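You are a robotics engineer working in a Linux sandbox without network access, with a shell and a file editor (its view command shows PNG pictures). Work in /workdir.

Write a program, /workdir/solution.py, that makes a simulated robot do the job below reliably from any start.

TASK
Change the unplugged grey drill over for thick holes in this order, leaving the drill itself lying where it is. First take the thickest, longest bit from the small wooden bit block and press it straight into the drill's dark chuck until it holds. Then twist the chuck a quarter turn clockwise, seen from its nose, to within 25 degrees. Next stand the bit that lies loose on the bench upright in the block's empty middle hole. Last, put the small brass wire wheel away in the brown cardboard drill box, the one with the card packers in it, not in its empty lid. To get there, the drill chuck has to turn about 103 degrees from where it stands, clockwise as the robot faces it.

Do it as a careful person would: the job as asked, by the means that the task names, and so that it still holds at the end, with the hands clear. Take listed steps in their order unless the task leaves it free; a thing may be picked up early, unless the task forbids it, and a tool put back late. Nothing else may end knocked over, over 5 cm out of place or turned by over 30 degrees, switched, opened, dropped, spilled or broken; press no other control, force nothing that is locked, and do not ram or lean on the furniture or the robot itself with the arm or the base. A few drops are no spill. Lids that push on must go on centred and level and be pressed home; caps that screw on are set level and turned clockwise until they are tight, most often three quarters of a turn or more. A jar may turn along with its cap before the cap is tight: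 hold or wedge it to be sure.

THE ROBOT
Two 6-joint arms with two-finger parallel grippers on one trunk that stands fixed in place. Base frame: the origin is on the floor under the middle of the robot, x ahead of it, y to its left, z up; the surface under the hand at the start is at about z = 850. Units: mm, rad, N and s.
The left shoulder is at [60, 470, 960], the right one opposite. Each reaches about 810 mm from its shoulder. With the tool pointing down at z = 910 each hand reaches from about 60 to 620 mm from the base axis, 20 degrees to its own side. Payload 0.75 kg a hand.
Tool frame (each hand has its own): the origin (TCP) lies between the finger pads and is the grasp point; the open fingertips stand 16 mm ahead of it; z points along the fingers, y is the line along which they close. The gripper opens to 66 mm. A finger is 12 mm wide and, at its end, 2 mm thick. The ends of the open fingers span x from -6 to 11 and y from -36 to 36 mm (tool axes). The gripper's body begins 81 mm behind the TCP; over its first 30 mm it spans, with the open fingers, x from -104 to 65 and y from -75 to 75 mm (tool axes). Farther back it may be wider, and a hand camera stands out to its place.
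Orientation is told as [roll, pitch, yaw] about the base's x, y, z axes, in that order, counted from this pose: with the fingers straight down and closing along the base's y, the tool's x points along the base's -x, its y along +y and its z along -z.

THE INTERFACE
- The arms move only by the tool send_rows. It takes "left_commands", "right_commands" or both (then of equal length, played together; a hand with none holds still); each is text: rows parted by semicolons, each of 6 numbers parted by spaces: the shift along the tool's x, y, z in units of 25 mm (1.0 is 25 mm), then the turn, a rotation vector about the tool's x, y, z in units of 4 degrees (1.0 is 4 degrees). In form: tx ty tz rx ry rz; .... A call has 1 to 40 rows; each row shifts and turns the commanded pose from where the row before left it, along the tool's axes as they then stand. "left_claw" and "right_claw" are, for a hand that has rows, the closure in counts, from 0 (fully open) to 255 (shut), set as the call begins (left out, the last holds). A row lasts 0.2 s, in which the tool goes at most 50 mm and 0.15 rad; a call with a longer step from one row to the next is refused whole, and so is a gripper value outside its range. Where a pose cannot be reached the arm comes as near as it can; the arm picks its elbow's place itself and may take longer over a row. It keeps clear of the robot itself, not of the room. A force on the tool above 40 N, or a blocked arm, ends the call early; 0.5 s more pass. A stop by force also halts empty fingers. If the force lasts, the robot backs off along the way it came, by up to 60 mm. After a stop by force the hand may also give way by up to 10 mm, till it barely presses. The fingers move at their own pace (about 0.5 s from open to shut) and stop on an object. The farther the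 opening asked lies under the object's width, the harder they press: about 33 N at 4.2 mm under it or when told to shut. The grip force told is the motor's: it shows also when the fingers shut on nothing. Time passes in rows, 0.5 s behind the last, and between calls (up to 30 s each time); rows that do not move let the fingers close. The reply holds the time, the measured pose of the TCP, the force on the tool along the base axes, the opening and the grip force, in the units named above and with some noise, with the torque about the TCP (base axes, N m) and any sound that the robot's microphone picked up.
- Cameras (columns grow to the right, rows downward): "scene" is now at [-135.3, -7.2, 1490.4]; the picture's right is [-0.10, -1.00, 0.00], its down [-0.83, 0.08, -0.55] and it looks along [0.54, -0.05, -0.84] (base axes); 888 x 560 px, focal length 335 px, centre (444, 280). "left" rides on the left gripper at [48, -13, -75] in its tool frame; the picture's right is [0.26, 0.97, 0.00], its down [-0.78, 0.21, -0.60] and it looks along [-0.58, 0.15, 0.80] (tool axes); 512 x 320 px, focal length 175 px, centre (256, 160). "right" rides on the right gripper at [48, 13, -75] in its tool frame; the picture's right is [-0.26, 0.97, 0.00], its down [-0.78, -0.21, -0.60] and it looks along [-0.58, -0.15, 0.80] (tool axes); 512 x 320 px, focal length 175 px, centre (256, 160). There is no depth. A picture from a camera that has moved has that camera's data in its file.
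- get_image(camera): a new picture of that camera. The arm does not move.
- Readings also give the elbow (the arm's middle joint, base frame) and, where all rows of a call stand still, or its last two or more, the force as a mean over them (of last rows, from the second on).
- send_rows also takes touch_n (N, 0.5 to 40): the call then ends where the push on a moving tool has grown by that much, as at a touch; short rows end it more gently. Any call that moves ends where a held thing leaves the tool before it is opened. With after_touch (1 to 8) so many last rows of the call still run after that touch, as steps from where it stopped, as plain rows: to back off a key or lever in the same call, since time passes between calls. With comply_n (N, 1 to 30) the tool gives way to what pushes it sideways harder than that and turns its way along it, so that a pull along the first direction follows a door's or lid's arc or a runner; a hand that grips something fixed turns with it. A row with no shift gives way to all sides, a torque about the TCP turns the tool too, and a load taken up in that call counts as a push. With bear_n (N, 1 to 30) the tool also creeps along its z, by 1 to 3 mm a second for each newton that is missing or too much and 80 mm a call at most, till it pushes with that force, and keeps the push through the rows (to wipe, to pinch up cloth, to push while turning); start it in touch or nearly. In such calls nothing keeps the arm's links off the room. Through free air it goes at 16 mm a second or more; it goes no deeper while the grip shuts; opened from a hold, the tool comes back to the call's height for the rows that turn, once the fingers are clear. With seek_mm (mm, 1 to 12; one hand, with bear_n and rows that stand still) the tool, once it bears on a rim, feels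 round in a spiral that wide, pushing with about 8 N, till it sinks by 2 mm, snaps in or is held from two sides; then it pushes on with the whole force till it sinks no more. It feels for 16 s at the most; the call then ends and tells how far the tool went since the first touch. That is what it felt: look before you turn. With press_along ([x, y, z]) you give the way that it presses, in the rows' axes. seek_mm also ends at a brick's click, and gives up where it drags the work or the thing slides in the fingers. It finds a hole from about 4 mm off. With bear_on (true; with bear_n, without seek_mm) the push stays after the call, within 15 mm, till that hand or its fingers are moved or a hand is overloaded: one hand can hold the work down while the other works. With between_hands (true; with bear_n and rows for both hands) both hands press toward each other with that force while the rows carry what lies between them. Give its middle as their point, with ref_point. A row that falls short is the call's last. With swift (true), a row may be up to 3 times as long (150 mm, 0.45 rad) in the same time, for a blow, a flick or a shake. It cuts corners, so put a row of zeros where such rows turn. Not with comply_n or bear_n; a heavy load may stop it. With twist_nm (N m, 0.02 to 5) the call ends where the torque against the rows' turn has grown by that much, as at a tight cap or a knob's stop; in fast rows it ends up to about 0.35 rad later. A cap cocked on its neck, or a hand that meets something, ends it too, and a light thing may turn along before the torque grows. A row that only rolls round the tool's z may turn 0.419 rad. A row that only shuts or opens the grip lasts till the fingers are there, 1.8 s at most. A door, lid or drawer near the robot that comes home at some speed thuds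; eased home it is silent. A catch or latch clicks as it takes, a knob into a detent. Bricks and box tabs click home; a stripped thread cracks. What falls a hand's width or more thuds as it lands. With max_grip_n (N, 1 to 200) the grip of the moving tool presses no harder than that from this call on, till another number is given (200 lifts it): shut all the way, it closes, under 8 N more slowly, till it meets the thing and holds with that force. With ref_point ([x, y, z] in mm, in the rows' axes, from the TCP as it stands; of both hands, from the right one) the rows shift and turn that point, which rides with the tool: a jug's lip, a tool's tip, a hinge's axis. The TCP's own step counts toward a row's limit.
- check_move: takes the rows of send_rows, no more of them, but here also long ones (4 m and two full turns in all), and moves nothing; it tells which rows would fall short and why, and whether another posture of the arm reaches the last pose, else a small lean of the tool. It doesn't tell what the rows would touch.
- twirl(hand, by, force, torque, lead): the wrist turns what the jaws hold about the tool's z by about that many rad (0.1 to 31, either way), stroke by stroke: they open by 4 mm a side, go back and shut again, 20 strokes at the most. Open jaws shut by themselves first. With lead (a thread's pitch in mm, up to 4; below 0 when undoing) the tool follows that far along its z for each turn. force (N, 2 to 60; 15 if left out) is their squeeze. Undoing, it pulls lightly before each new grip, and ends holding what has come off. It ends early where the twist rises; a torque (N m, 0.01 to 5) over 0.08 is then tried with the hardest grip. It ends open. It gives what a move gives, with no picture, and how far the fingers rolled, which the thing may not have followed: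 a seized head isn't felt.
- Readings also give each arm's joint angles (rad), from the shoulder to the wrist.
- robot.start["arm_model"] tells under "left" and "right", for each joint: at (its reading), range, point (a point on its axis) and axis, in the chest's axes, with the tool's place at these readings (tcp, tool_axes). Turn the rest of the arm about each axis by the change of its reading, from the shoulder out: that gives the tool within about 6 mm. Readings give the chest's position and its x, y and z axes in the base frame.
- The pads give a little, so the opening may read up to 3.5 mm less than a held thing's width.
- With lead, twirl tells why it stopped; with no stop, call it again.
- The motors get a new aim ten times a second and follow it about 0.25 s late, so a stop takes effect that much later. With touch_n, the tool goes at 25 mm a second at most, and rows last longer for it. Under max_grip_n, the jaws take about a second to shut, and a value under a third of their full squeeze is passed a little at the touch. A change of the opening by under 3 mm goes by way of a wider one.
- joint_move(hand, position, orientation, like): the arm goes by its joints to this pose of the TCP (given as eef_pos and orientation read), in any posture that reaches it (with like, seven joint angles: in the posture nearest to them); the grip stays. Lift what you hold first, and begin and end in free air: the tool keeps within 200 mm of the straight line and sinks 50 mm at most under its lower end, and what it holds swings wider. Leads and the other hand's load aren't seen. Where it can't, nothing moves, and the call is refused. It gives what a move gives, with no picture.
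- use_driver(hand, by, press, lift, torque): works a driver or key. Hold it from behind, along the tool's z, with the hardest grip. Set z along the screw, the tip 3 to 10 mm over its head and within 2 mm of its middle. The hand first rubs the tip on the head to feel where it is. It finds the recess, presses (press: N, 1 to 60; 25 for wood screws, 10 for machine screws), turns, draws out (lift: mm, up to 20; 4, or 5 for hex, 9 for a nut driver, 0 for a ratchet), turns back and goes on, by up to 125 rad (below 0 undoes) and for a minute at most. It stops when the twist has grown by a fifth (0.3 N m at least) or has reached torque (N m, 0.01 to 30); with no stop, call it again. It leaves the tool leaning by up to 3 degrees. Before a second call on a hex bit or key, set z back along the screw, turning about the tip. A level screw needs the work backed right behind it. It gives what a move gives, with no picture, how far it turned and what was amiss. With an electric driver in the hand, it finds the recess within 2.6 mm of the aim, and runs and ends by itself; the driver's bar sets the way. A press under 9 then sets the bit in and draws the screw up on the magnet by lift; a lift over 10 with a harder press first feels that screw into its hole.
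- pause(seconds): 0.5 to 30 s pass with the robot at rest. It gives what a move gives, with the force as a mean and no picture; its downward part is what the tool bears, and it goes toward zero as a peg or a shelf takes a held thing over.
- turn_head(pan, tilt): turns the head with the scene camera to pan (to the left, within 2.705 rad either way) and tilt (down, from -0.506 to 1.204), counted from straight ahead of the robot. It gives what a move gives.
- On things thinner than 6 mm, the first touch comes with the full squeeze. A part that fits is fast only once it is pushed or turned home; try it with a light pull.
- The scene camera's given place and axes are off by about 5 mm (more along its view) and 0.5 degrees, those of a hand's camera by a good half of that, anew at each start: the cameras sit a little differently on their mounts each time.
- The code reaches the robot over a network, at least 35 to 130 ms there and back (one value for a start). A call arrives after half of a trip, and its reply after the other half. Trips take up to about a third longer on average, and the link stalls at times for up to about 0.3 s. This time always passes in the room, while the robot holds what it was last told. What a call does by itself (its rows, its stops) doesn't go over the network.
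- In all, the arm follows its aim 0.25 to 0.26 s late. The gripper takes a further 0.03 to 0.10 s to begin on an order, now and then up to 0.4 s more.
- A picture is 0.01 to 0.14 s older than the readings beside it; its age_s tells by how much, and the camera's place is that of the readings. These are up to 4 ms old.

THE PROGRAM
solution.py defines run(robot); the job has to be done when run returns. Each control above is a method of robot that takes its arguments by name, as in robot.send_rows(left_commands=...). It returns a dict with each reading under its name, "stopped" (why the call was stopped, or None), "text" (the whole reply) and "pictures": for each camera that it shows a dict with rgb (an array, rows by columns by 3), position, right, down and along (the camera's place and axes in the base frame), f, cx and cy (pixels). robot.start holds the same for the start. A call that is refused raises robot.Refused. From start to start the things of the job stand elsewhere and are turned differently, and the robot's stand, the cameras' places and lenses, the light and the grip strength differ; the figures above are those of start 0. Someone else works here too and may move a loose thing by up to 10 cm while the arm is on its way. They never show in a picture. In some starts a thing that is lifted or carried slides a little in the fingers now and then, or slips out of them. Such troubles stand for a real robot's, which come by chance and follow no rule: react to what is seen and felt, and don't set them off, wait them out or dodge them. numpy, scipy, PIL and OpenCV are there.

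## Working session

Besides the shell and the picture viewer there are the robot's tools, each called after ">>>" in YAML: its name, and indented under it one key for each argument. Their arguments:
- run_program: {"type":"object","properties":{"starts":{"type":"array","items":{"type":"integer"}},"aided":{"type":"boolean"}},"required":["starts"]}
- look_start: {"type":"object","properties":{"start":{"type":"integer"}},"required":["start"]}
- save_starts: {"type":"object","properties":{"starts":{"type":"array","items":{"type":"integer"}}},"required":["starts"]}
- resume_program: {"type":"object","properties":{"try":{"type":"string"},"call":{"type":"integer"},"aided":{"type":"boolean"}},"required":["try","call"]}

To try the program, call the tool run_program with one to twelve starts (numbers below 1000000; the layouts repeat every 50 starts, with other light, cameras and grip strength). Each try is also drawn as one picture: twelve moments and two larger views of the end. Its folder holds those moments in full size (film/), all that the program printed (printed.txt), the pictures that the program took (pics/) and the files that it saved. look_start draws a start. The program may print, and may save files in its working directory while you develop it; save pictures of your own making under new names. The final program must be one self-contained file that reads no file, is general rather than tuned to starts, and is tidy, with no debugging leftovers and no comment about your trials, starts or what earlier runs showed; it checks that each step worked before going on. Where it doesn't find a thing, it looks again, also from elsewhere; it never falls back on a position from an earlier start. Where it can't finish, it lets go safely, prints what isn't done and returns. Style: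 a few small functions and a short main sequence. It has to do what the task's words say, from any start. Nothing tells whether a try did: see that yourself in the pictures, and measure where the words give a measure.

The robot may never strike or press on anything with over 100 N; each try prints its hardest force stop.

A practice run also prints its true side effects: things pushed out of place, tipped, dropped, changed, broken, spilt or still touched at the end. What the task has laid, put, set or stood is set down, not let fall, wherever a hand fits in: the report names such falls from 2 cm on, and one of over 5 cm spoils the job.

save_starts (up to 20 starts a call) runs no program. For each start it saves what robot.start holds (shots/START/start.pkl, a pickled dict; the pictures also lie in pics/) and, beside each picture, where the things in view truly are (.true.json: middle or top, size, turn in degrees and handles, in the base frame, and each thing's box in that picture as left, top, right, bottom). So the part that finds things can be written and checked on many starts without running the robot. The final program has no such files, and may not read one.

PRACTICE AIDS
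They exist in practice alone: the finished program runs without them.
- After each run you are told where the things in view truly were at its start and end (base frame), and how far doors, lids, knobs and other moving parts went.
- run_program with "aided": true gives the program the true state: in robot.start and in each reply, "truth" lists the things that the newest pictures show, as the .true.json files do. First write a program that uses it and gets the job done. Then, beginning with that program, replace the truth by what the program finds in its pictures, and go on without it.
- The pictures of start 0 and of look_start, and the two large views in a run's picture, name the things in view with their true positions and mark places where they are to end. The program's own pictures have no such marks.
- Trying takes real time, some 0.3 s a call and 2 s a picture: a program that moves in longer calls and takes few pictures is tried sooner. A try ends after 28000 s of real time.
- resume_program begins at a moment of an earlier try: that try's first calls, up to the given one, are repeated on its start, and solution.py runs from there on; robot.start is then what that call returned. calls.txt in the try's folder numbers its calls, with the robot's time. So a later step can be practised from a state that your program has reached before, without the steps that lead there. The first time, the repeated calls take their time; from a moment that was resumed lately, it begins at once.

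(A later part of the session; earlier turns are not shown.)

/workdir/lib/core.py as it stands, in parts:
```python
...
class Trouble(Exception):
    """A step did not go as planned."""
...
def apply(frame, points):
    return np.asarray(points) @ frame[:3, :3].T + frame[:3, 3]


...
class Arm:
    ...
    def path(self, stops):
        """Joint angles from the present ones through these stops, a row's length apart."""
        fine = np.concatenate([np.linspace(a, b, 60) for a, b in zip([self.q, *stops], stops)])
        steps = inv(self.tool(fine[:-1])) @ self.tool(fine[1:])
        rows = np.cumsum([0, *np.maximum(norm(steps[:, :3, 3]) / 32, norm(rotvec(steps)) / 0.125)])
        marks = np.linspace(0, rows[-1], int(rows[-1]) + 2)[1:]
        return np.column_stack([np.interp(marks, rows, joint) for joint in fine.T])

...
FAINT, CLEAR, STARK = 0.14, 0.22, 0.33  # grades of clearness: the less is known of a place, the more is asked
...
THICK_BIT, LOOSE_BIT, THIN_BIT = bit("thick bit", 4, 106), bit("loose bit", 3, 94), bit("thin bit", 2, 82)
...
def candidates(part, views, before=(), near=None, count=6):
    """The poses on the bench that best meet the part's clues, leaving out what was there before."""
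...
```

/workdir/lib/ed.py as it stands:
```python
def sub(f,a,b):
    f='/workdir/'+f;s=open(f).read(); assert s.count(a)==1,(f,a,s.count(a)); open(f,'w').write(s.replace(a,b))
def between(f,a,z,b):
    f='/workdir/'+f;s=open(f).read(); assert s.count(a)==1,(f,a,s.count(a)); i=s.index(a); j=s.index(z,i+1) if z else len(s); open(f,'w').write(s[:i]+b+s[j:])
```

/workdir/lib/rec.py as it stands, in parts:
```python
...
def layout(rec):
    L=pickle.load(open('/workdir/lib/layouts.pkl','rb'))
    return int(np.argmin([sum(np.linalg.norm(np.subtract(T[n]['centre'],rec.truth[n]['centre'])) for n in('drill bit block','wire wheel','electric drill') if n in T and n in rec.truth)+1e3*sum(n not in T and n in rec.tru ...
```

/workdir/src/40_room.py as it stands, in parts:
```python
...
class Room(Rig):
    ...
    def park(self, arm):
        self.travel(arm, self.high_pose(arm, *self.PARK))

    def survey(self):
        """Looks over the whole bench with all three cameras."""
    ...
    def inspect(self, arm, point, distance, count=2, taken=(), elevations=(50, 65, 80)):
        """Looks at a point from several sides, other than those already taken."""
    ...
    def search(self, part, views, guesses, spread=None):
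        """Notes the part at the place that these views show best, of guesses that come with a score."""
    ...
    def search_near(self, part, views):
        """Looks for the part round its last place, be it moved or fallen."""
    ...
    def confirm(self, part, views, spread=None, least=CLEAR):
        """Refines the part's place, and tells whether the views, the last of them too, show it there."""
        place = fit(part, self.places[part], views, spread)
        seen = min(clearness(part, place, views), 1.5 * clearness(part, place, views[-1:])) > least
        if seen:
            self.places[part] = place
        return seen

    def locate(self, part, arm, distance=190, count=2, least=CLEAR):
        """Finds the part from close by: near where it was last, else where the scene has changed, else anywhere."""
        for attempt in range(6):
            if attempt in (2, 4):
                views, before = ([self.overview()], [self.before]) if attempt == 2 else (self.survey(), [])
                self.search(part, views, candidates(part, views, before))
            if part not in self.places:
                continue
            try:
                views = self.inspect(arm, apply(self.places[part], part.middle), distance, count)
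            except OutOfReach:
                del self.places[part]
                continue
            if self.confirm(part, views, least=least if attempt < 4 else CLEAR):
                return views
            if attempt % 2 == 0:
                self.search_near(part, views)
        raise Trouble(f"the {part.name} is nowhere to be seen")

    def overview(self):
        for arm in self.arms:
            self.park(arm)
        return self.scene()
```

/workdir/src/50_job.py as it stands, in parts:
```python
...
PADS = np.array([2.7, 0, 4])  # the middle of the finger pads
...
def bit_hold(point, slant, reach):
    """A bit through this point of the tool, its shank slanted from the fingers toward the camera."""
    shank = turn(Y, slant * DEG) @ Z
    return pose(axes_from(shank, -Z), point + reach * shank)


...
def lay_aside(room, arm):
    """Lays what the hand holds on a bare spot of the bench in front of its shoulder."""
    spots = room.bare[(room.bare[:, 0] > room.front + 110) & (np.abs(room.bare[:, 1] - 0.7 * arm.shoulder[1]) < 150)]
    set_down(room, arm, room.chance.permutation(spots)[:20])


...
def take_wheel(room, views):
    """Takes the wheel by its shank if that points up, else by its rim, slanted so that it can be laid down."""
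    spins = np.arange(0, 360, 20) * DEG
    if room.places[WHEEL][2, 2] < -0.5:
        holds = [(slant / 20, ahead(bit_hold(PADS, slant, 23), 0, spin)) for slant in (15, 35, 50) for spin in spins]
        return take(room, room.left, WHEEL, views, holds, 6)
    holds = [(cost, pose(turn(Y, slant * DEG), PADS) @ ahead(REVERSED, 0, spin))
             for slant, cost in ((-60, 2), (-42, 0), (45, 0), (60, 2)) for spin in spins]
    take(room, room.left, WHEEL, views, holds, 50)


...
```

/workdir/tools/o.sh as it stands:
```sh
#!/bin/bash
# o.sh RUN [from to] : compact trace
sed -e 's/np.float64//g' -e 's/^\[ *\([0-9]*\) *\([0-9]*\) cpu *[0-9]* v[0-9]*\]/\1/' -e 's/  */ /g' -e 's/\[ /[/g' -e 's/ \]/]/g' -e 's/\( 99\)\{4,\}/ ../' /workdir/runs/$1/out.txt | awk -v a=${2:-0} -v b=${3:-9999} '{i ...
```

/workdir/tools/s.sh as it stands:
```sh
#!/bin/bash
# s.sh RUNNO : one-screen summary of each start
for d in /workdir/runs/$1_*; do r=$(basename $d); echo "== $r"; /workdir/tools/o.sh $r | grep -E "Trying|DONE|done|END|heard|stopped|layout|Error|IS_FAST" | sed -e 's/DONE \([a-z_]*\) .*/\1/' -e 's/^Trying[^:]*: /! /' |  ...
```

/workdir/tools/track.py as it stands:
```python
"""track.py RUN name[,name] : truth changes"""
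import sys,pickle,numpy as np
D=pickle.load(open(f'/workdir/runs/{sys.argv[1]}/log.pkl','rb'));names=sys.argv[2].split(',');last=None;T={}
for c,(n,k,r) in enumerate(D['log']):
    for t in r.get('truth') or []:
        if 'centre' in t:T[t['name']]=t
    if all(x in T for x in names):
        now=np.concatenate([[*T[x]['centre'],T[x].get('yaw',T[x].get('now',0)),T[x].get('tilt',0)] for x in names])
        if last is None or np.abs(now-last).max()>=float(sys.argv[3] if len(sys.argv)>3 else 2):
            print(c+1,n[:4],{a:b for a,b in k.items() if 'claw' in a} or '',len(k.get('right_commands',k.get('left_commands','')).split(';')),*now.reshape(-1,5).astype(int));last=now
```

```bash
cd /workdir; tools/o.sh 042_start195; python3 tools/track.py 042_start195 "wire wheel" 3
```

```text
7 fit#0 drill box [617.2 209.8 924.9] d [0.3 -0.1 -0.2] c 0.73 [0.68 0.77] err [-1.5 0.1 0.9]
13 fit#1 wire wheel [270. 1.4 890.2] d [-0.8 0.6 -0.6] c 0.02 [0.06 -0.01] err [62.1 -35.1 34.9]
13 fit#2 wire wheel [414.1 -105.9 879.3] d [-0. 0. -0.] c 0.22 [0.14 0.26] err [216. -154.1 32.7]
13 fit#3 wire wheel [413.3 -105.3 880.1] d [0.2 -0.2 1.2] c 0.23 [0.15 0.28] err [215.1 -153.6 33.4]
13 fit#4 wire wheel [402.9 -108.1 871.2] d [0. 0. -0.] c 0.25 [0.28 0.2] err [192.3 -159.7 24.3]
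19 fit#5 wire wheel [404.4 -108.1 870.5] d [-0.8 1.5 -0.1] c 0.03 [0.1 -0.03] err [193.8 -159.7 23.7]
23 fit#6 wire wheel [197.9 37.4 825.] d [-0. 0. 0.] c 0.63 [0.63] err [0.4 0.4 0.8]
29 fit#7 wire wheel [197.2 37.3 825.7] d [1. -0. -0.2] c 0.52 [0.26 0.65] err [-0.3 0.1 1.5]
29 choose take left clear [-7 -7 27 11 20 24 78 99] q [-1.22 0.66 1.3 -0.02 1.21 -1.23]
33 fit#8 wire wheel [197.1 37. 825.5] d [-0. -0.3 0.2] c 0.58 [0.25 0.64 0.66] err [-0.5 -0.1 0.3]
40 settle left 6 [-0.5 0.9 -8.7] 
 [call 41 send_rows stopped: stopped in row 1 (left hand): the force on the tool passed its limit at 40 N (the readings are from after the stop); the 
Trying to put the wire wheel in the drill box: the left arm was stopped (stopped in row 1 (left hand): the force on the tool passed its limit at 40 N 
43 let go left drill [377 -69 877] -78.0 electric [488 -72 891] -20.0 9 twisted 0.0
49 fit#9 drill box [617.1 210.8 925.] d [-0.1 1. 0.] c 0.70 [0.6 0.81] err [-1.6 1. 1.]
55 fit#10 wire wheel [197.3 37.9 825.8] d [0. 0.8 -0.4] c 0.50 [0.23 0.67] err [-0.3 -0.4 0.7]
55 choose take left clear [-7 -7 27 11 21 25 79 99] q [-1.22 0.66 1.3 -0.02 1.2 -1.24]
59 fit#11 wire wheel [197.3 37.8 825.7] d [0. -0.1 0.1] c 0.56 [0.24 0.65 0.62] err [-0.4 -0.5 0.6]
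66 settle left 6 [-0.6 2. -8.3] 
67 grip left 4.9
68 choose set_down left clear [23 23 46 42 37 99 26 99 3] q [-0.46 0.84 0.84 0.13 1.23 -0.52]
72 fit#12 drill box [618.7 210.4 924.4] d [1.6 -0.5 -0.6] c 0.75 [0.65 0.79] err [-0.1 0.7 0.4]
76 settle left 3 [0.2 1.5 -10.6] drill [445 -288 865] -2.0 0
78 let go left drill [377 -69 877] -78.0 electric [488 -72 891] -20.0 9 twisted 0.0
84 fit#13 drill box [617.8 210.5 924.6] d [-0.9 0.1 0.2] c 0.57 [0.61 0.52] err [-0.9 0.6 0.6]
90 fit#14 wire wheel [594. 238.1 864.9] d [-6.1 -0.5 -3.2] c 0.24 [0.65 -0.12] err [0.7 96.3 4.2]
90 search wire wheel nothing of 6
90 search wire wheel nothing of 312
93 search wire wheel nothing of 6
143 fit#15 wire wheel [738.6 23.7 870.] d [0. -0. 0.] c 0.15 [0. 0. 0. 0.21] err [154.6 -118.1 -15.6]
Trying to put the wire wheel in the drill box: the wire wheel is nowhere to be seen
149 fit#16 drill box [617.7 210.1 925.7] d [-0.2 -0.3 1.] c 0.69 [0.56 0.78] err [-1.2 0.2 1.7]
152 search wire wheel nothing of 6
202 fit#17 wire wheel [701.8 -477.8 880.] d [0. 0. -0.] c 0.18 [0. 0. 0.02 0.35] err [116. -626.8 -5.7]
Trying to put the wire wheel in the drill box: the wire wheel is nowhere to be seen
205 END real 532 s rss 612
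1 paus  1 [208  37 838  86 144]
68 send  10 [207  38 875  85 144]
69 send  21 [596 237 964  81 167]
73 send  13 [597 237 882  83 166]
76 join  1 [596 236 880  82 174]
77 send {'left_claw': 167} 3 [597 237 877  81 180]
88 send  19 [597 234 877  81 180]
89 paus  1 [599 142 877  82 180]
```

```bash
cd /workdir && python3 - <<'EOF'
import sys; sys.path.insert(0,'lib')
from ed import *
sub('src/50_job.py','bit_hold(PADS, slant, 23)','bit_hold(PADS, slant, 32)')
between('src/40_room.py','    def locate(','    def overview','''    def locate(self, part, arm, distance=190, count=2, least=CLEAR):
        """Finds the part from close by: near where it was last, else where the scene has changed, else anywhere."""
        last = self.places.get(part)
        for scope in "near", "wider", "changed", "anywhere":
            if scope in ("changed", "anywhere"):
                views, before = ([self.overview()], [self.before]) if scope == "changed" else (self.survey(), [])
                self.search(part, views, candidates(part, views, before))
            elif last is not None:
                self.places[part] = last
            for again in False, True:
                if part not in self.places:
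                    break
                away = distance + 70 if scope == "wider" and not again else distance
                try:
                    views = self.inspect(arm, apply(self.places[part], part.middle), away, count)
                except OutOfReach:
                    break
                if self.confirm(part, views, least=CLEAR if scope == "anywhere" else least):
                    return views
                if not again:
                    self.search_near(part, views)
            self.places.pop(part, None)
        if last is not None:
            self.places[part] = last
        raise Trouble(f"the {part.name} is nowhere to be seen")

''')
EOF
cat > exp/e20.py <<'EOF'


def main(rec):
    global gauge
    from rec import layout
    k=layout(rec);print("layout",k)
    if k in (35,8):
        g=gauge;once=[]
        def gauge(room,n):
            g(room,n)
            if room.right.held is LOOSE_BIT and not once:
                once.append(1);room.park(room.left);lay_aside(room,room.right);raise Trouble('forced regrip')
    real_run(rec)
real_run=run
LIMIT=2400
EOF
tools/build.sh exp/e20.py && (timeout 550 python3 tools/mock.py 041_start195; grep -E "Trying|DONE|done|END|Error|set_down" /tmp/mock/out.txt | cut -c1-150| tail -20)
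```

```text
Trying to move the wire wheel away from the front of the chuck: the fingers missed the wire wheel
Trying to move the wire wheel away from the front of the chuck: the fingers missed the wire wheel
Trying to move the wire wheel away from the front of the chuck: the fingers missed the wire wheel
Trying to move the wire wheel away from the front of the chuck: the fingers missed the wire wheel
Trying to move the wire wheel away from the front of the chuck: the fingers missed the wire wheel
Trying to move the wire wheel away from the front of the chuck: the fingers missed the wire wheel
Trying to move the wire wheel away from the front of the chuck: the fingers missed the wire wheel
Trying to move the wire wheel away from the front of the chuck: the fingers missed the wire wheel
Not done: move the wire wheel away from the front of the chuck; press the thick bit into the chuck; twist the chuck a quarter turn; stand the loose bi
[ 174   232 cpu  22 v56] END real 17 s rss 454
```

```bash
cd /workdir && cat tools/mock.py
```

```text
"""mock.py RUN : dry-run solution.py on a kinematic mock; survey from the recorded run, later vision stubbed"""
import sys,os,pickle,glob,numpy as np,importlib.util
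from scipy.spatial.transform import Rotation as Ro
sys.path.insert(0,'/workdir/lib');import off,devtrace
rig0,D=off.load(sys.argv[1]);FD=np.diag([-1.,1,-1])
class M:
    class Refused(Exception):pass
    start=D['start']
    def __init__(s):
        s.T={};s.w={};s.t=0;s.n=0
        for h in('left','right'):
            T=np.eye(4);T[:3,3]=s.start[h+'_eef_pos'];T[:3,:3]=Ro.from_euler('xyz',s.start[h+'_orientation']).as_matrix()@FD;s.T[h]=T;s.w[h]=66
        s.q={h:getattr(rig0,h).read_joints(T) for h,T in s.T.items()}
    def real(s,h):
        a=getattr(rig0,h);aim=a.read_joints(s.T[h]);s.q[h]=np.clip(s.q[h],aim-a.lag(aim,np.ones(6)),aim-a.lag(aim,-np.ones(6)));return a.read_chain(s.q[h])[2]
    def r(s):
        s.t+=.6;r=dict(time=s.t,stopped=None,text='')
        for h in s.T:
            T=s.real(h);r.update({h+'_eef_pos':T[:3,3],h+'_orientation':Ro.from_matrix(T[:3,:3]@FD).as_euler('xyz'),h+'_width':s.w[h],h+'_force':[0,0,0],h+'_grip_force':0,h+'_joint angles':[0]*7})
        return r
    def send_rows(s,**k):
        stack=[f.name for f in __import__('traceback').extract_stack()]
        for h in s.T:
            if h+'_commands' in k:
                rows=[np.array(x.split(),float) for x in k[h+'_commands'].split(';')];assert len(rows)<=40
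                for x in rows:
                    if np.linalg.norm(x[:3])*25>50 or np.linalg.norm(x[3:])*np.radians(4)>.15: raise s.Refused('long row')
                for x in rows:
                    S=np.eye(4);S[:3,3]=x[:3]*25;S[:3,:3]=Ro.from_rotvec(x[3:]*np.radians(4)).as_matrix();s.T[h]=s.T[h]@S;s.t+=.2;s.real(h)
            if h+'_claw' in k: s.w[h]=max(32 if 'twist_stroke' in stack else 47 if 'box_wheel' in stack else 5,66*(1-k[h+'_claw']/255))
        return s.r()
    def joint_move(s,hand,position,orientation,**k):
        s.T[hand][:3,3]=position;s.T[hand][:3,:3]=Ro.from_euler('xyz',orientation).as_matrix()@FD
        stack=[f.name for f in __import__('traceback').extract_stack()];s.n+='press_home' in stack
        return dict(s.r(),**({'heard':'snap'} if s.n==6 and 'press_home' in stack else {}))
    def pause(s,**k):return s.r()
    turn_head=pause
    def get_image(s,camera):
        v=[v for v in D['views'] if (v['arm'] or 'scene')==camera][0]
        T=v['told'] if camera=='scene' else s.real(camera)@getattr(rig0,camera).mount
        return dict(stopped=None,pictures={camera:dict(rgb=v['rgb'],f=v['f'],cx=v['lens'][0,2]+.5,cy=v['lens'][1,2]+.5,position=T[:3,3],right=T[:3,0],down=T[:3,1],along=T[:3,2])})
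os.makedirs('/tmp/mock',exist_ok=True);os.chdir('/tmp/mock')
G={'__name__':'solution'};exec(compile(open('/workdir/solution.py').read().split('# ======================= dev')[0],'/workdir/solution.py','exec'),G)
Room=G['Room'];sv=Room.survey;Room.match=lambda *a:False
def survey(s):
    V=rig0.views[:11 if '019'<sys.argv[1]<'020' else 15];m={rig0.left:s.left,rig0.right:s.right,None:None}
    for v in V: v.__class__=G['View'];v.arm=m[v.arm];v.hands={m[a]:b for a,b in v.hands.items()};v.real=True
    s.views+=V;s.reference=V[0];s.errors=rig0.errors;s.assume(s.errors);sv(s);return V
Room.survey=survey
fit,cl,mc=G['fit'],G['clearness'],Room.map_cord
G['fit']=lambda p,g,V,s=None:fit(p,g,V,s) if hasattr(V[-1],'real') else g
G['clearness']=lambda p,g,V:cl(p,g,V) if hasattr(V[-1],'real') else 1/(1+1e-3*np.linalg.norm(g[:3,3]-(D.get('truth0') or D['truth'])['thick drill bit']['centre']))
G['right_way_round']=lambda p,g,V:g
def map_cord(s):
    V=s.views;s.views=[v for v in V if hasattr(v,'real')];mc(s);s.views=V
Room.map_cord=map_cord
devtrace.install(G)(M())
```

```bash
cd /workdir && sed -i "s/47 if 'box_wheel' in stack/47 if 'take_wheel' in stack/" tools/mock.py && (timeout 550 python3 tools/mock.py 041_start195; grep -E "Trying|DONE|done|END|Error|set_down|settle left" /tmp/mock/out.txt | cut -c1-150| tail -20)
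```

```text
[  63    73 cpu  18 v34] settle left 1 [ 0.1 -0.1  0.1] 
[  65    77 cpu  23 v34] choose set_down left clear [21 21 66 45 99 99 99 99  0] q [-0.59  0.46  1.44  0.09  1.21 -1.18]
[  68    84 cpu  23 v34] settle left 1 [ 0.1  0.2 -0. ] drill [ 450 -285  865] -1.0 0
[ 139   173 cpu  27 v59] DONE chuck_thick_bit thick [ 492 -286  911] -1.0 0 drill [374 -73 877] 12.8  medium [ 316 -280  853] -90.0 90 drill [ 450 -28
[ 176   223 cpu  30 v65] DONE twist_chuck thick [ 492 -286  911] -1.0 0 drill [374 -73 877] 12.8  medium [ 316 -280  853] -90.0 90 drill [ 450 -285  8
[ 233   306 cpu  35 v77] DONE stand_loose_bit thick [ 492 -286  911] -1.0 0 drill [374 -73 877] 12.8  medium [ 316 -280  853] -90.0 90 drill [ 450 -28
[ 252   330 cpu  35 v83] settle left 1 [0.4 0.5 0. ] 
[ 254   334 cpu  36 v83] choose set_down left clear [14 14 41 26 26 19 99 99  4] q [-0.5   0.84  0.87  0.2   1.25  2.3 ]
[ 260   345 cpu  37 v85] settle left 1 [ 0.1  0.2 -0. ] drill [ 450 -285  865] -1.0 0
[ 274   363 cpu  37 v89] DONE box_wheel thick [ 492 -286  911] -1.0 0 drill [374 -73 877] 12.8  medium [ 316 -280  853] -90.0 90 drill [ 450 -285  865
The job is done.
[ 278   367 cpu  37 v91] END real 33 s rss 465
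```

>>> run_program:
  starts: [245,208,173,211,185,189]
  aided: true

```text
start 245: the program ran to its end; ended at 741 s after 490 calls; force stops 1, the hardest at 40 N; side effects: none; picture: runs/043_start245/film.png
truly, at the start (base frame, mm): drill chuck nose middle [355.0, -66.0, 874.0], turned 92.0 degrees; drill chuck middle [374.0, -73.0, 877.0], turned to 12.8 degrees (shut 0.0, open 360.0); medium drill bit middle [316.0, -280.0, 853.0], turned -90.0 degrees; bit block slot top [450.0, -285.0, 857.0], turned -1.0 degrees; wire wheel middle [270.0, 2.0, 874.0], turned -11.0 degrees; cardboard drill box top [619.0, 210.0, 853.0], turned -85.0 degrees; thin drill bit middle [408.0, -284.0, 899.0], turned -1.0 degrees; cardboard box lid middle [598.0, 465.0, 926.0], turned -85.0 degrees; thick drill bit middle [492.0, -286.0, 911.0], turned -1.0 degrees; drill bit block middle [450.0, -285.0, 865.0], turned -1.0 degrees; electric drill middle [485.0, -79.0, 892.0], turned -21.0 degrees; drill trigger middle [518.0, -78.0, 896.0], slid to -0.0 (shut 0.0, open 7.0); grey drill cord middle [547.0, -80.0, 911.0]; marked pine block middle [490.0, 700.0, 867.0], turned -86.0 degrees; timber batten middle [300.0, 720.0, 870.0], turned -88.0 degrees; drill plug middle [567.0, -214.0, 872.0], turned -102.0 degrees
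truly, at the end (base frame, mm): drill chuck nose middle [348.0, -63.0, 876.0], turned -112.0 degrees; drill chuck middle [367.0, -71.0, 877.0], turned to -107.2 degrees (shut 0.0, open 360.0); medium drill bit middle [444.0, -286.0, 905.0], turned 140.0 degrees; bit block slot top [444.0, -286.0, 857.0], turned -1.0 degrees; wire wheel middle [602.0, 239.0, 868.0], turned 127.0 degrees; cardboard drill box top [620.0, 223.0, 853.0], turned -86.0 degrees; thin drill bit middle [402.0, -285.0, 899.0], turned -1.0 degrees; cartridge fuse middle [384.0, -620.0, 857.0], turned -80.0 degrees; drill bit block middle [444.0, -286.0, 865.0], turned -1.0 degrees; timber batten middle [300.0, 720.0, 870.0], turned -88.0 degrees; cartridge fuse middle [384.0, -695.0, 857.0], turned -105.0 degrees; wood chip middle [543.0, -495.0, 852.0], turned -120.0 degrees; cardboard box lid middle [601.0, 469.0, 927.0], turned -86.0 degrees; marked pine block middle [490.0, 700.0, 867.0], turned -86.0 degrees; gate battery middle [495.0, -740.0, 897.0], turned -87.0 degrees; drill plug middle [585.0, -241.0, 871.0], turned -86.0 degrees
truly, parts that move: drill chuck turns from 0 (shut) to 360 (open) degrees: 12.8 at the start, -107.2 to 15.4 on the way, -107.2 at the end; drill trigger slides from 0 (shut) to 7 (open) mm: -0 at the start, -0 to 7 on the way, -0 at the end; blue charger black clamp lever turns from 0 (shut) to 28 (open) degrees: -0 at the start, -0 to -0 on the way, -0 at the end; multimeter dial turns from 0 (shut) to 180 (open) degrees: 0 at the start, 0 to 0 on the way, 0 at the end; start key slides from 0 (shut) to 2 (open) mm: -0 at the start, -0 to -0 on the way, -0 at the end; charge rate knob turns from 0 (shut) to 120 (open) degrees: 60 at the start, 60 to 60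 on the way, 60 at the end

start 208: the program ran to its end; ended at 603 s after 365 calls; force stops 0; side effects: none; picture: runs/043_start208/film.png
truly, at the start (base frame, mm): drill chuck nose middle [367.0, 30.0, 883.0], turned 90.0 degrees; drill chuck middle [388.0, 29.0, 883.0], turned to 1.0 degrees (shut 0.0, open 360.0); medium drill bit middle [316.0, -180.0, 853.0], turned -90.0 degrees; bit block slot top [402.0, -278.0, 857.0], turned -33.0 degrees; wire wheel middle [307.0, 80.0, 874.0], turned -145.0 degrees; cardboard drill box top [619.0, 310.0, 853.0], turned -85.0 degrees; thin drill bit middle [367.0, -255.0, 899.0], turned -33.0 degrees; thick drill bit middle [437.0, -301.0, 911.0], turned -33.0 degrees; drill bit block middle [402.0, -278.0, 865.0], turned -33.0 degrees; electric drill middle [494.0, 63.0, 877.0], turned 0.0 degrees; drill trigger middle [525.0, 76.0, 874.0], slid to -0.0 (shut 0.0, open 7.0); grey drill cord middle [561.0, -175.0, 892.0]; drill plug middle [584.0, -100.0, 871.0], turned -90.0 degrees
truly, at the end (base frame, mm): drill chuck nose middle [367.0, 32.0, 884.0], turned -91.0 degrees; drill chuck middle [388.0, 32.0, 884.0], turned to -91.8 degrees (shut 0.0, open 360.0); medium drill bit middle [405.0, -277.0, 905.0], turned 121.0 degrees; bit block slot top [404.0, -277.0, 857.0], turned -35.0 degrees; wire wheel middle [577.0, 335.0, 868.0], turned -109.0 degrees; cardboard drill box top [619.0, 310.0, 853.0], turned -85.0 degrees; cartridge fuse middle [384.0, -520.0, 857.0], turned -80.0 degrees; thin drill bit middle [369.0, -253.0, 899.0], turned -35.0 degrees; cartridge fuse middle [384.0, -595.0, 857.0], turned -105.0 degrees; drill bit block middle [404.0, -277.0, 865.0], turned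 -35.0 degrees; card scrap middle [505.0, 439.0, 851.0], turned -70.0 degrees; gate battery middle [495.0, -640.0, 897.0], turned -87.0 degrees; wood chip middle [544.0, -399.0, 852.0], turned -119.0 degrees; inner bench outlet switch middle [625.0, -595.0, 1033.0], turned to 0.0 degrees (shut 0.0, open 48.0); cardboard box lid middle [598.0, 565.0, 926.0], turned -85.0 degrees; timber batten middle [300.0, 820.0, 870.0], turned -88.0 degrees
truly, parts that move: drill chuck turns from 0 (shut) to 360 (open) degrees: 1 at the start, -91.8 to 2.8 on the way, -91.8 at the end; drill trigger slides from 0 (shut) to 7 (open) mm: -0 at the start, -0 to -0 on the way, -0 at the end; inner bench outlet switch turns from 0 (shut) to 48 (open) degrees: 0 at the start, 0 to 0 on the way, 0 at the end; blue charger black clamp lever turns from 0 (shut) to 28 (open) degrees: -0 at the start, -0 to -0 on the way, -0 at the end; multimeter dial turns from 0 (shut) to 180 (open) degrees: 0 at the start, 0 to 0 on the way, 0 at the end; blue charger red clamp lever turns from 0 (shut) to 28 (open) degrees: -0 at the start, -0 to -0 on the way, -0 at the end

start 173: the program ran to its end; ended at 551 s after 352 calls; force stops 0; side effects: none; picture: runs/043_start173/film.png
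truly, at the start (base frame, mm): drill chuck nose middle [417.0, -19.0, 883.0], turned 89.0 degrees; drill chuck middle [437.0, -19.0, 883.0], turned to 1.1 degrees (shut 0.0, open 360.0); medium drill bit middle [366.0, -230.0, 853.0], turned -90.0 degrees; bit block slot top [371.0, -301.0, 857.0], turned -42.0 degrees; wire wheel middle [338.0, 38.0, 874.0], turned -123.0 degrees; cardboard drill box top [669.0, 260.0, 853.0], turned -85.0 degrees; thin drill bit middle [340.0, -273.0, 899.0], turned -42.0 degrees; thick drill bit middle [402.0, -329.0, 911.0], turned -42.0 degrees; drill bit block middle [371.0, -301.0, 865.0], turned -42.0 degrees; grey drill cord middle [591.0, -216.0, 896.0]; electric drill middle [544.0, 14.0, 877.0], turned -1.0 degrees; drill trigger middle [575.0, 26.0, 874.0], slid to -0.0 (shut 0.0, open 7.0); drill plug middle [634.0, -150.0, 871.0], turned -90.0 degrees; cartridge fuse middle [434.0, -570.0, 857.0], turned -80.0 degrees; wood chip middle [593.0, -445.0, 852.0], turned -120.0 degrees
truly, at the end (base frame, mm): drill chuck nose middle [418.0, -14.0, 884.0], turned -92.0 degrees; drill chuck middle [438.0, -14.0, 884.0], turned to -92.8 degrees (shut 0.0, open 360.0); medium drill bit middle [380.0, -310.0, 905.0], turned -170.0 degrees; bit block slot top [381.0, -310.0, 857.0], turned -43.0 degrees; wire wheel middle [634.0, 293.0, 868.0], turned -138.0 degrees; cardboard drill box top [669.0, 260.0, 853.0], turned -85.0 degrees; thin drill bit middle [350.0, -282.0, 899.0], turned -43.0 degrees; drill bit block middle [381.0, -310.0, 865.0], turned -43.0 degrees; cartridge fuse middle [434.0, -570.0, 857.0], turned -80.0 degrees; cartridge fuse middle [434.0, -645.0, 857.0], turned -105.0 degrees; card scrap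 middle [555.0, 389.0, 851.0], turned -70.0 degrees; timber batten middle [350.0, 770.0, 870.0], turned -88.0 degrees; wood chip middle [593.0, -445.0, 852.0], turned -120.0 degrees; gate battery middle [545.0, -690.0, 897.0], turned -87.0 degrees; cardboard box lid middle [648.0, 515.0, 926.0], turned -85.0 degrees
truly, parts that move: drill chuck turns from 0 (shut) to 360 (open) degrees: 1.1 at the start, -92.8 to 1.1 on the way, -92.8 at the end; drill trigger slides from 0 (shut) to 7 (open) mm: -0 at the start, -0 to -0 on the way, -0 at the end; inner bench outlet switch turns from 0 (shut) to 48 (open) degrees: 0 at the start, 0 to 0 on the way, 0 at the end; blue charger black clamp lever turns from 0 (shut) to 28 (open) degrees: -0 at the start, -0 to -0 on the way, -0 at the end; multimeter dial turns from 0 (shut) to 180 (open) degrees: 0 at the start, 0 to 0 on the way, 0 at the end; charge rate knob turns from 0 (shut) to 120 (open) degrees: 60 at the start, 60 to 60 on the way, 60 at the end

start 211: the program ran to its end; ended at 490 s after 294 calls; force stops 0; side effects: none; picture: runs/043_start211/film.png
truly, at the start (base frame, mm): drill chuck nose middle [417.0, -19.0, 883.0], turned 89.0 degrees; drill chuck middle [437.0, -19.0, 883.0], turned to 1.1 degrees (shut 0.0, open 360.0); medium drill bit middle [366.0, -230.0, 853.0], turned -90.0 degrees; bit block slot top [378.0, -272.0, 857.0], turned 177.0 degrees; wire wheel middle [375.0, 53.0, 874.0], turned -87.0 degrees; cardboard drill box top [669.0, 260.0, 853.0], turned -85.0 degrees; thick drill bit middle [336.0, -270.0, 911.0], turned 177.0 degrees; thin drill bit middle [420.0, -274.0, 899.0], turned 177.0 degrees; drill bit block middle [378.0, -272.0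, 865.0], turned 177.0 degrees; electric drill middle [544.0, 14.0, 877.0], turned -1.0 degrees; drill trigger middle [575.0, 26.0, 874.0], slid to -0.0 (shut 0.0, open 7.0); grey drill cord middle [591.0, -216.0, 896.0]
truly, at the end (base frame, mm): drill chuck nose middle [417.0, -18.0, 884.0], turned -91.0 degrees; drill chuck middle [438.0, -19.0, 884.0], turned to -88.2 degrees (shut 0.0, open 360.0); medium drill bit middle [382.0, -278.0, 905.0], turned 26.0 degrees; bit block slot top [383.0, -277.0, 857.0], turned -178.0 degrees; wire wheel middle [639.0, 291.0, 868.0], turned -122.0 degrees; cardboard drill box top [669.0, 260.0, 853.0], turned -85.0 degrees; thin drill bit middle [425.0, -276.0, 899.0], turned -178.0 degrees; drill bit block middle [383.0, -277.0, 865.0], turned -178.0 degrees; cartridge fuse middle [434.0, -570.0, 857.0], turned -80.0 degrees; cartridge fuse middle [434.0, -645.0, 857.0], turned -105.0 degrees; timber batten middle [350.0, 770.0, 870.0], turned -88.0 degrees; wood chip middle [593.0, -445.0, 852.0], turned -120.0 degrees; gate battery middle [545.0, -690.0, 897.0], turned -87.0 degrees; cardboard box lid middle [648.0, 515.0, 926.0], turned -85.0 degrees; grey drill cord middle [591.0, -216.0, 896.0]
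truly, parts that move: drill chuck turns from 0 (shut) to 360 (open) degrees: 1.1 at the start, -88.2 to 7 on the way, -88.2 at the end; drill trigger slides from 0 (shut) to 7 (open) mm: -0 at the start, -0 to -0 on the way, -0 at the end; inner bench outlet switch turns from 0 (shut) to 48 (open) degrees: 0 at the start, 0 to 0 on the way, 0 at the end; blue charger black clamp lever turns from 0 (shut) to 28 (open) degrees: -0 at the start, -0 to -0 on the way, -0 at the end; multimeter dial turns from 0 (shut) to 180 (open) degrees: 0 at the start, 0 to 0 on the way, 0 at the end

start 185: the program ran to its end; ended at 684 s after 386 calls; force stops 0; side effects: none; picture: runs/043_start185/film.png
truly, at the start (base frame, mm): drill chuck nose middle [367.0, 30.0, 883.0], turned 90.0 degrees; drill chuck middle [387.0, 30.0, 883.0], turned to 1.1 degrees (shut 0.0, open 360.0); medium drill bit middle [316.0, -180.0, 853.0], turned -90.0 degrees; bit block slot top [392.0, -222.0, 857.0], turned -179.0 degrees; wire wheel middle [303.0, 125.0, 874.0], turned 180.0 degrees; cardboard drill box top [619.0, 310.0, 853.0], turned -85.0 degrees; thick drill bit middle [350.0, -223.0, 911.0], turned -179.0 degrees; thin drill bit middle [434.0, -221.0, 899.0], turned -179.0 degrees; drill bit block middle [392.0, -222.0, 865.0], turned -179.0 degrees; grey drill cord middle [538.0, -167.0, 898.0]; electric drill middle [494.0, 64.0, 877.0], turned 0.0 degrees; drill trigger middle [525.0, 76.0, 874.0], slid to -0.0 (shut 0.0, open 7.0); drill plug middle [584.0, -100.0, 871.0], turned -89.0 degrees
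truly, at the end (base frame, mm): drill chuck nose middle [367.0, 29.0, 884.0], turned -90.0 degrees; drill chuck middle [388.0, 29.0, 884.0], turned to -84.3 degrees (shut 0.0, open 360.0); medium drill bit middle [388.0, -226.0, 905.0], turned 22.0 degrees; bit block slot top [388.0, -226.0, 857.0], turned -178.0 degrees; wire wheel middle [559.0, 339.0, 868.0], turned -43.0 degrees; cardboard drill box top [619.0, 310.0, 853.0], turned -85.0 degrees; cartridge fuse middle [384.0, -520.0, 857.0], turned -80.0 degrees; cartridge fuse middle [384.0, -595.0, 857.0], turned -105.0 degrees; drill bit block middle [388.0, -226.0, 865.0], turned -178.0 degrees; thin drill bit middle [431.0, -225.0, 899.0], turned -178.0 degrees; card scrap middle [505.0, 439.0, 851.0], turned -70.0 degrees; gate battery middle [495.0, -640.0, 897.0], turned -87.0 degrees; wood chip middle [543.0, -395.0, 852.0], turned -120.0 degrees; inner bench outlet switch middle [625.0, -595.0, 1033.0], turned to 0.0 degrees (shut 0.0, open 48.0); cardboard box lid middle [598.0, 565.0, 926.0], turned -85.0 degrees; timber batten middle [300.0, 820.0, 870.0], turned -88.0 degrees
truly, parts that move: drill chuck turns from 0 (shut) to 360 (open) degrees: 1.1 at the start, -84.3 to 4.1 on the way, -84.3 at the end; drill trigger slides from 0 (shut) to 7 (open) mm: -0 at the start, -0 to -0 on the way, -0 at the end; inner bench outlet switch turns from 0 (shut) to 48 (open) degrees: 0 at the start, 0 to 0 on the way, 0 at the end; blue charger black clamp lever turns from 0 (shut) to 28 (open) degrees: -0 at the start, -0 to -0 on the way, -0 at the end; multimeter dial turns from 0 (shut) to 180 (open) degrees: 0 at the start, 0 to 0 on the way, 0 at the end; blue charger red clamp lever turns from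 0 (shut) to 28 (open) degrees: -0 at the start, -0 to -0 on the way, -0 at the end

start 189: the program ran to its end; ended at 462 s after 284 calls; force stops 0; side effects: none; picture: runs/043_start189/film.png
truly, at the start (base frame, mm): drill chuck nose middle [367.0, -20.0, 883.0], turned 90.0 degrees; drill chuck middle [387.0, -20.0, 883.0], turned to 1.2 degrees (shut 0.0, open 360.0); medium drill bit middle [316.0, -230.0, 853.0], turned -90.0 degrees; bit block slot top [415.0, -353.0, 857.0], turned -50.0 degrees; wire wheel middle [321.0, 41.0, 874.0], turned -16.0 degrees; cardboard drill box top [619.0, 260.0, 853.0], turned -85.0 degrees; thin drill bit middle [388.0, -321.0, 899.0], turned -50.0 degrees; thick drill bit middle [442.0, -385.0, 911.0], turned -50.0 degrees; drill bit block middle [415.0, -353.0, 865.0], turned -50.0 degrees; grey drill cord middle [542.0, -218.0, 897.0]; electric drill middle [494.0, 14.0, 877.0], turned 0.0 degrees; drill trigger middle [525.0, 26.0, 874.0], slid to -0.0 (shut 0.0, open 7.0); drill plug middle [584.0, -150.0, 871.0], turned -90.0 degrees; wood chip middle [543.0, -445.0, 852.0], turned -120.0 degrees; cartridge fuse middle [384.0, -570.0, 857.0], turned -80.0 degrees; blue charger plug middle [644.0, -409.0, 867.0], turned 135.0 degrees
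truly, at the end (base frame, mm): drill chuck nose middle [367.0, -19.0, 884.0], turned -91.0 degrees; drill chuck middle [388.0, -19.0, 884.0], turned to -103.6 degrees (shut 0.0, open 360.0); medium drill bit middle [410.0, -352.0, 905.0], turned 171.0 degrees; bit block slot top [411.0, -352.0, 857.0], turned -50.0 degrees; wire wheel middle [604.0, 290.0, 868.0], turned -72.0 degrees; cardboard drill box top [619.0, 260.0, 853.0], turned -85.0 degrees; thin drill bit middle [383.0, -319.0, 899.0], turned -50.0 degrees; drill bit block middle [411.0, -352.0, 865.0], turned -50.0 degrees; cartridge fuse middle [384.0, -570.0, 857.0], turned -80.0 degrees; cartridge fuse middle [384.0, -645.0, 857.0], turned -105.0 degrees; wood chip middle [543.0, -445.0, 852.0], turned -120.0 degrees; timber batten middle [300.0, 770.0, 870.0], turned -88.0 degrees; gate battery middle [495.0, -690.0, 897.0], turned -87.0 degrees; cardboard box lid middle [598.0, 515.0, 926.0], turned -85.0 degrees; grey drill cord middle [541.0, -218.0, 896.0]; inner bench outlet switch middle [625.0, -645.0, 1033.0], turned to 0.0 degrees (shut 0.0, open 48.0)
truly, parts that move: drill chuck turns from 0 (shut) to 360 (open) degrees: 1.2 at the start, -103.6 to 1.2 on the way, -103.6 at the end; drill trigger slides from 0 (shut) to 7 (open) mm: -0 at the start, -0 to -0 on the way, -0 at the end; inner bench outlet switch turns from 0 (shut) to 48 (open) degrees: 0 at the start, 0 to 0 on the way, 0 at the end; blue charger black clamp lever turns from 0 (shut) to 28 (open) degrees: -0 at the start, -0 to -0 on the way, -0 at the end
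```

```bash
cd /workdir; cp -r src /tmp/src_043; tools/s.sh 043; for s in 245 189 185 211; do echo $s; tools/o.sh 043_start$s | grep -E "let go right|plan_stroke|twist_stroke|slide_drill|stopped" | cut -c1-130; done;  python3 tools/track.py 043_start245 "electric drill,drill chuck" 6 | cut -c1-120
```

```text
== 043_start173
layout 23; [call 171 heard: snap];182 chuck_thick_bit;226 twist_chuck;292 stand_loose_bit;348 box_wheel;The job is done.;352 END real 720 s rss 565;

== 043_start185
layout 35; [call 114 heard: snap];125 chuck_thick_bit;166 twist_chuck;! forced regrip;! the loose bit has slid in the fingers;! the loose bit has slid in the fingers;332 stand_loose_bit;380 box_wheel;The job is done.;386 END real 879 s rss 569;

== 043_start189
layout 39; [call 121 heard: snap];132 chuck_thick_bit;171 twist_chuck;237 stand_loose_bit;280 box_wheel;The job is done.;284 END real 568 s rss 543;

== 043_start208
layout 8; [call 135 heard: snap];146 chuck_thick_bit;198 twist_chuck;! forced regrip;309 stand_loose_bit;359 box_wheel;The job is done.;365 END real 741 s rss 562;

== 043_start211
layout 11; [call 116 heard: snap];127 chuck_thick_bit;178 twist_chuck;247 stand_loose_bit;290 box_wheel;The job is done.;294 END real 611 s rss 545;

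== 043_start245
layout 45;135 IS_FAST False [-2.32 -1.33 -10.12];! the thick bit does not go home in the chuck; [call 167 heard: click];205 IS_FAST False [-7.38 19.69 1.7];! the drill is no longer where it was; [call 256 heard: click]; [call 277 heard: snap];315 chuck_thick_bit;344 twist_chuck; [call 364 send_rows stopped: stopped in row 1 (right hand): the force on the tool passed its limit at 40 N (the readings are from after the stop); th;! the right arm was stopped (stopped in row 1 (right hand): the force on the tool passed its l;431 stand_loose_bit;479 box_wheel;The job is done.;483 END real 1051 s rss 628;

245
214 choose slide_drill left clear [3 3 19 19 44 30 42 99] q [-1. 0.9 1.02 0.56 0.84 -1.11] [0 30 -1]
282 let go right drill [403 -64 877] -12.5 electric [498 -5 883] 14.0 8 twisted 0.0
289 choose slide_drill right clear [3 3 14 19 42 15 20 99] q [0.97 0.75 1.3 -0.64 0.76 -1.97] [0 30 1]
303 let go right drill [367 -71 877] -12.5 electric [479 -79 883] -22.0 7 twisted 0.0
316 choose plan_stroke right clear [5 7 20 24 31 20 90 93] q [1.19 0.44 1.79 -1.1 0.69 -0.56] [-15 30 1] 0.82
326 let go right drill [367 -71 877] -59.6 electric [478 -79 883] -22.0 7 twisted 47.0
326 choose plan_stroke right clear [7 5 24 20 33 37 40 95] q [1.19 0.44 1.78 -1.09 0.7 2.57] [-15 30 -1] 0.82
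338 let go right drill [367 -71 877] -107.2 electric [478 -79 883] -22.0 7 twisted 93.9
 [call 364 send_rows stopped: stopped in row 1 (right hand): the force on the tool passed its limit at 40 N (the readings are from
Trying to stand the loose bit in the block's middle hole: the right arm was stopped (stopped in row 1 (right hand): the force on t
366 let go right drill [367 -71 877] -107.2 electric [478 -79 883] -22.0 7 twisted 93.9
424 let go right drill [367 -71 877] -107.2 electric [478 -79 883] -22.0 7 twisted 93.9
189
126 let go right drill [388 -20 884] 0.0 electric [494 14 877] 0.0 11 twisted 0.0
133 choose plan_stroke right clear [1 7 6 16 22 10 29 99] q [1.09 0.54 1.44 -0.48 0.71 1.42] [-15 30 -1] 0.55
144 let go right drill [388 -19 884] -32.7 electric [495 14 877] -1.0 11 twisted 31.3
144 choose plan_stroke right clear [1 7 6 15 22 11 28 99] q [1.09 0.55 1.43 -0.49 0.72 1.44] [-15 30 -1] 0.55
153 let go right drill [388 -19 884] -71.5 electric [495 14 877] -1.0 11 twisted 62.4
153 choose plan_stroke right clear [1 7 6 14 22 11 27 99] q [1.1 0.55 1.43 -0.5 0.72 1.46] [-15 30 -1] 0.55
165 let go right drill [388 -19 884] -103.6 electric [495 14 877] -1.0 11 twisted 93.7
230 let go right drill [388 -19 884] -103.6 electric [495 14 877] -1.0 11 twisted 93.7
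185
119 let go right drill [388 31 884] 0.5 electric [495 64 877] -1.0 11 twisted 0.0
126 choose plan_stroke right clear [7 6 18 21 18 76 39 99] q [0.82 0.63 1.39 0.74 0.64 -2.79] [10 5 1] 0.55
139 let go right drill [388 27 884] -20.9 electric [494 63 877] 1.0 11 twisted 31.0
139 choose plan_stroke right clear [7 6 18 21 18 76 39 99] q [0.82 0.63 1.4 0.75 0.63 -2.79] [10 5 1] 0.55
149 let go right drill [388 28 884] -51.7 electric [494 63 877] 0.0 11 twisted 62.3
149 choose plan_stroke right clear [7 6 18 26 36 48 98 99] q [0.96 0.59 1.39 0.08 0.55 -2.14] [0 18 1] 0.55
160 let go right drill [388 29 884] -84.3 electric [494 63 877] 0.0 11 twisted 94.0
203 let go right drill [388 29 884] -84.3 electric [494 63 877] 0.0 11 twisted 94.0
205 let go right drill [388 29 884] -84.3 electric [494 63 877] 0.0 11 twisted 94.0
325 let go right drill [388 29 884] -84.3 electric [494 63 877] 0.0 11 twisted 94.0
211
121 let go right drill [438 -18 884] 7.0 electric [545 14 877] -1.0 11 twisted 0.0
128 choose plan_stroke right clear [7 6 10 14 26 37 23 49] q [0.87 0.6 1.35 0.03 0.63 -2.17] [-5 18 1] 0.55
139 let go right drill [438 -19 884] -25.3 electric [545 14 877] -1.0 11 twisted 31.2
139 choose plan_stroke right clear [7 7 14 16 30 43 40 99] q [0.9 0.64 1.24 -0.05 0.77 -2.12] [0 18 1] 0.37
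152 let go right drill [438 -20 884] -45.9 electric [545 14 877] -1.0 11 twisted 52.1
152 choose plan_stroke right clear [7 7 14 16 31 43 40 99] q [0.9 0.64 1.24 -0.05 0.77 -2.12] [0 18 1] 0.37
161 let go right drill [438 -19 884] -66.8 electric [545 14 877] -1.0 11 twisted 72.7
161 choose plan_stroke right clear [7 7 15 15 30 44 38 99] q [0.89 0.63 1.25 -0.04 0.76 -2.13] [0 18 1] 0.37
172 let go right drill [438 -19 884] -88.2 electric [545 14 877] -1.0 11 twisted 93.8
240 let go right drill [438 -19 884] -88.2 electric [545 14 877] -1.0 11 twisted 93.8
1 send  6 [485 -79 892 -21   9] [374 -73 877  12   0]
123 join  1 [490 -70 892 -18   9] [379 -71 876   8   0]
126 join  1 [494 -60 892 -13   9] [384 -70 876   8   0]
163 join  1 [499 -39 887  -8  13] [390 -60 873   8   0]
164 join  1 [499 -48 892  -9   9] [390 -66 876   8   0]
167 send  4 [501 -38 891  -6   8] [393 -61 876   8   0]
173 join  1 [505 -40 890 -11   7] [395 -54 876   8   0]
177 join  1 [506 -39 890 -12   7] [395 -51 876  14   0]
181 send  1 [507 -37 889 -15   7] [396 -43 876   5   0]
184 send  1 [509 -29 890 -16   7] [398 -34 877   0   0]
187 send  1 [512 -18 890 -16   8] [401 -23 877  -5   0]
190 send  1 [515  -8 891 -16   8] [404 -12 877  -7   0]
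193 send  1 [519   4 890 -16   8] [408  -1 877 -10   0]
196 send  1 [524  17 890 -16   8] [413  11 877  -8   0]
199 send  5 [525  25 891 -13   8] [414  14 877  -7   0]
224 send  25 [504 -70 890 -17   8] [393 -72 878  -7   0]
248 join  1 [507 -60 890 -12   9] [396 -72 878  -8   0]
249 join  1 [507 -52 890  -9   8] [397 -71 878  -8   0]
250 join  1 [508 -60 891 -12  10] [397 -71 879  -8   0]
253 join  1 [508 -51 890  -8   9] [398 -70 878 -11   0]
256 join  1 [506 -30 890   0   8] [400 -66 877 -12   0]
259 join  1 [501  -7 884  10   9] [402 -61 877 -11   0]
299 send  40 [481 -70 883 -20   8] [369 -66 877 -12   0]
300 send  5 [479 -79 883 -23   8] [367 -70 877 -12   0]
324 send  18 [478 -79 883 -22   7] [367 -71 877 -59   0]
336 send  18 [478 -79 883 -22   7] [ 367  -71  877 -107    0]
```

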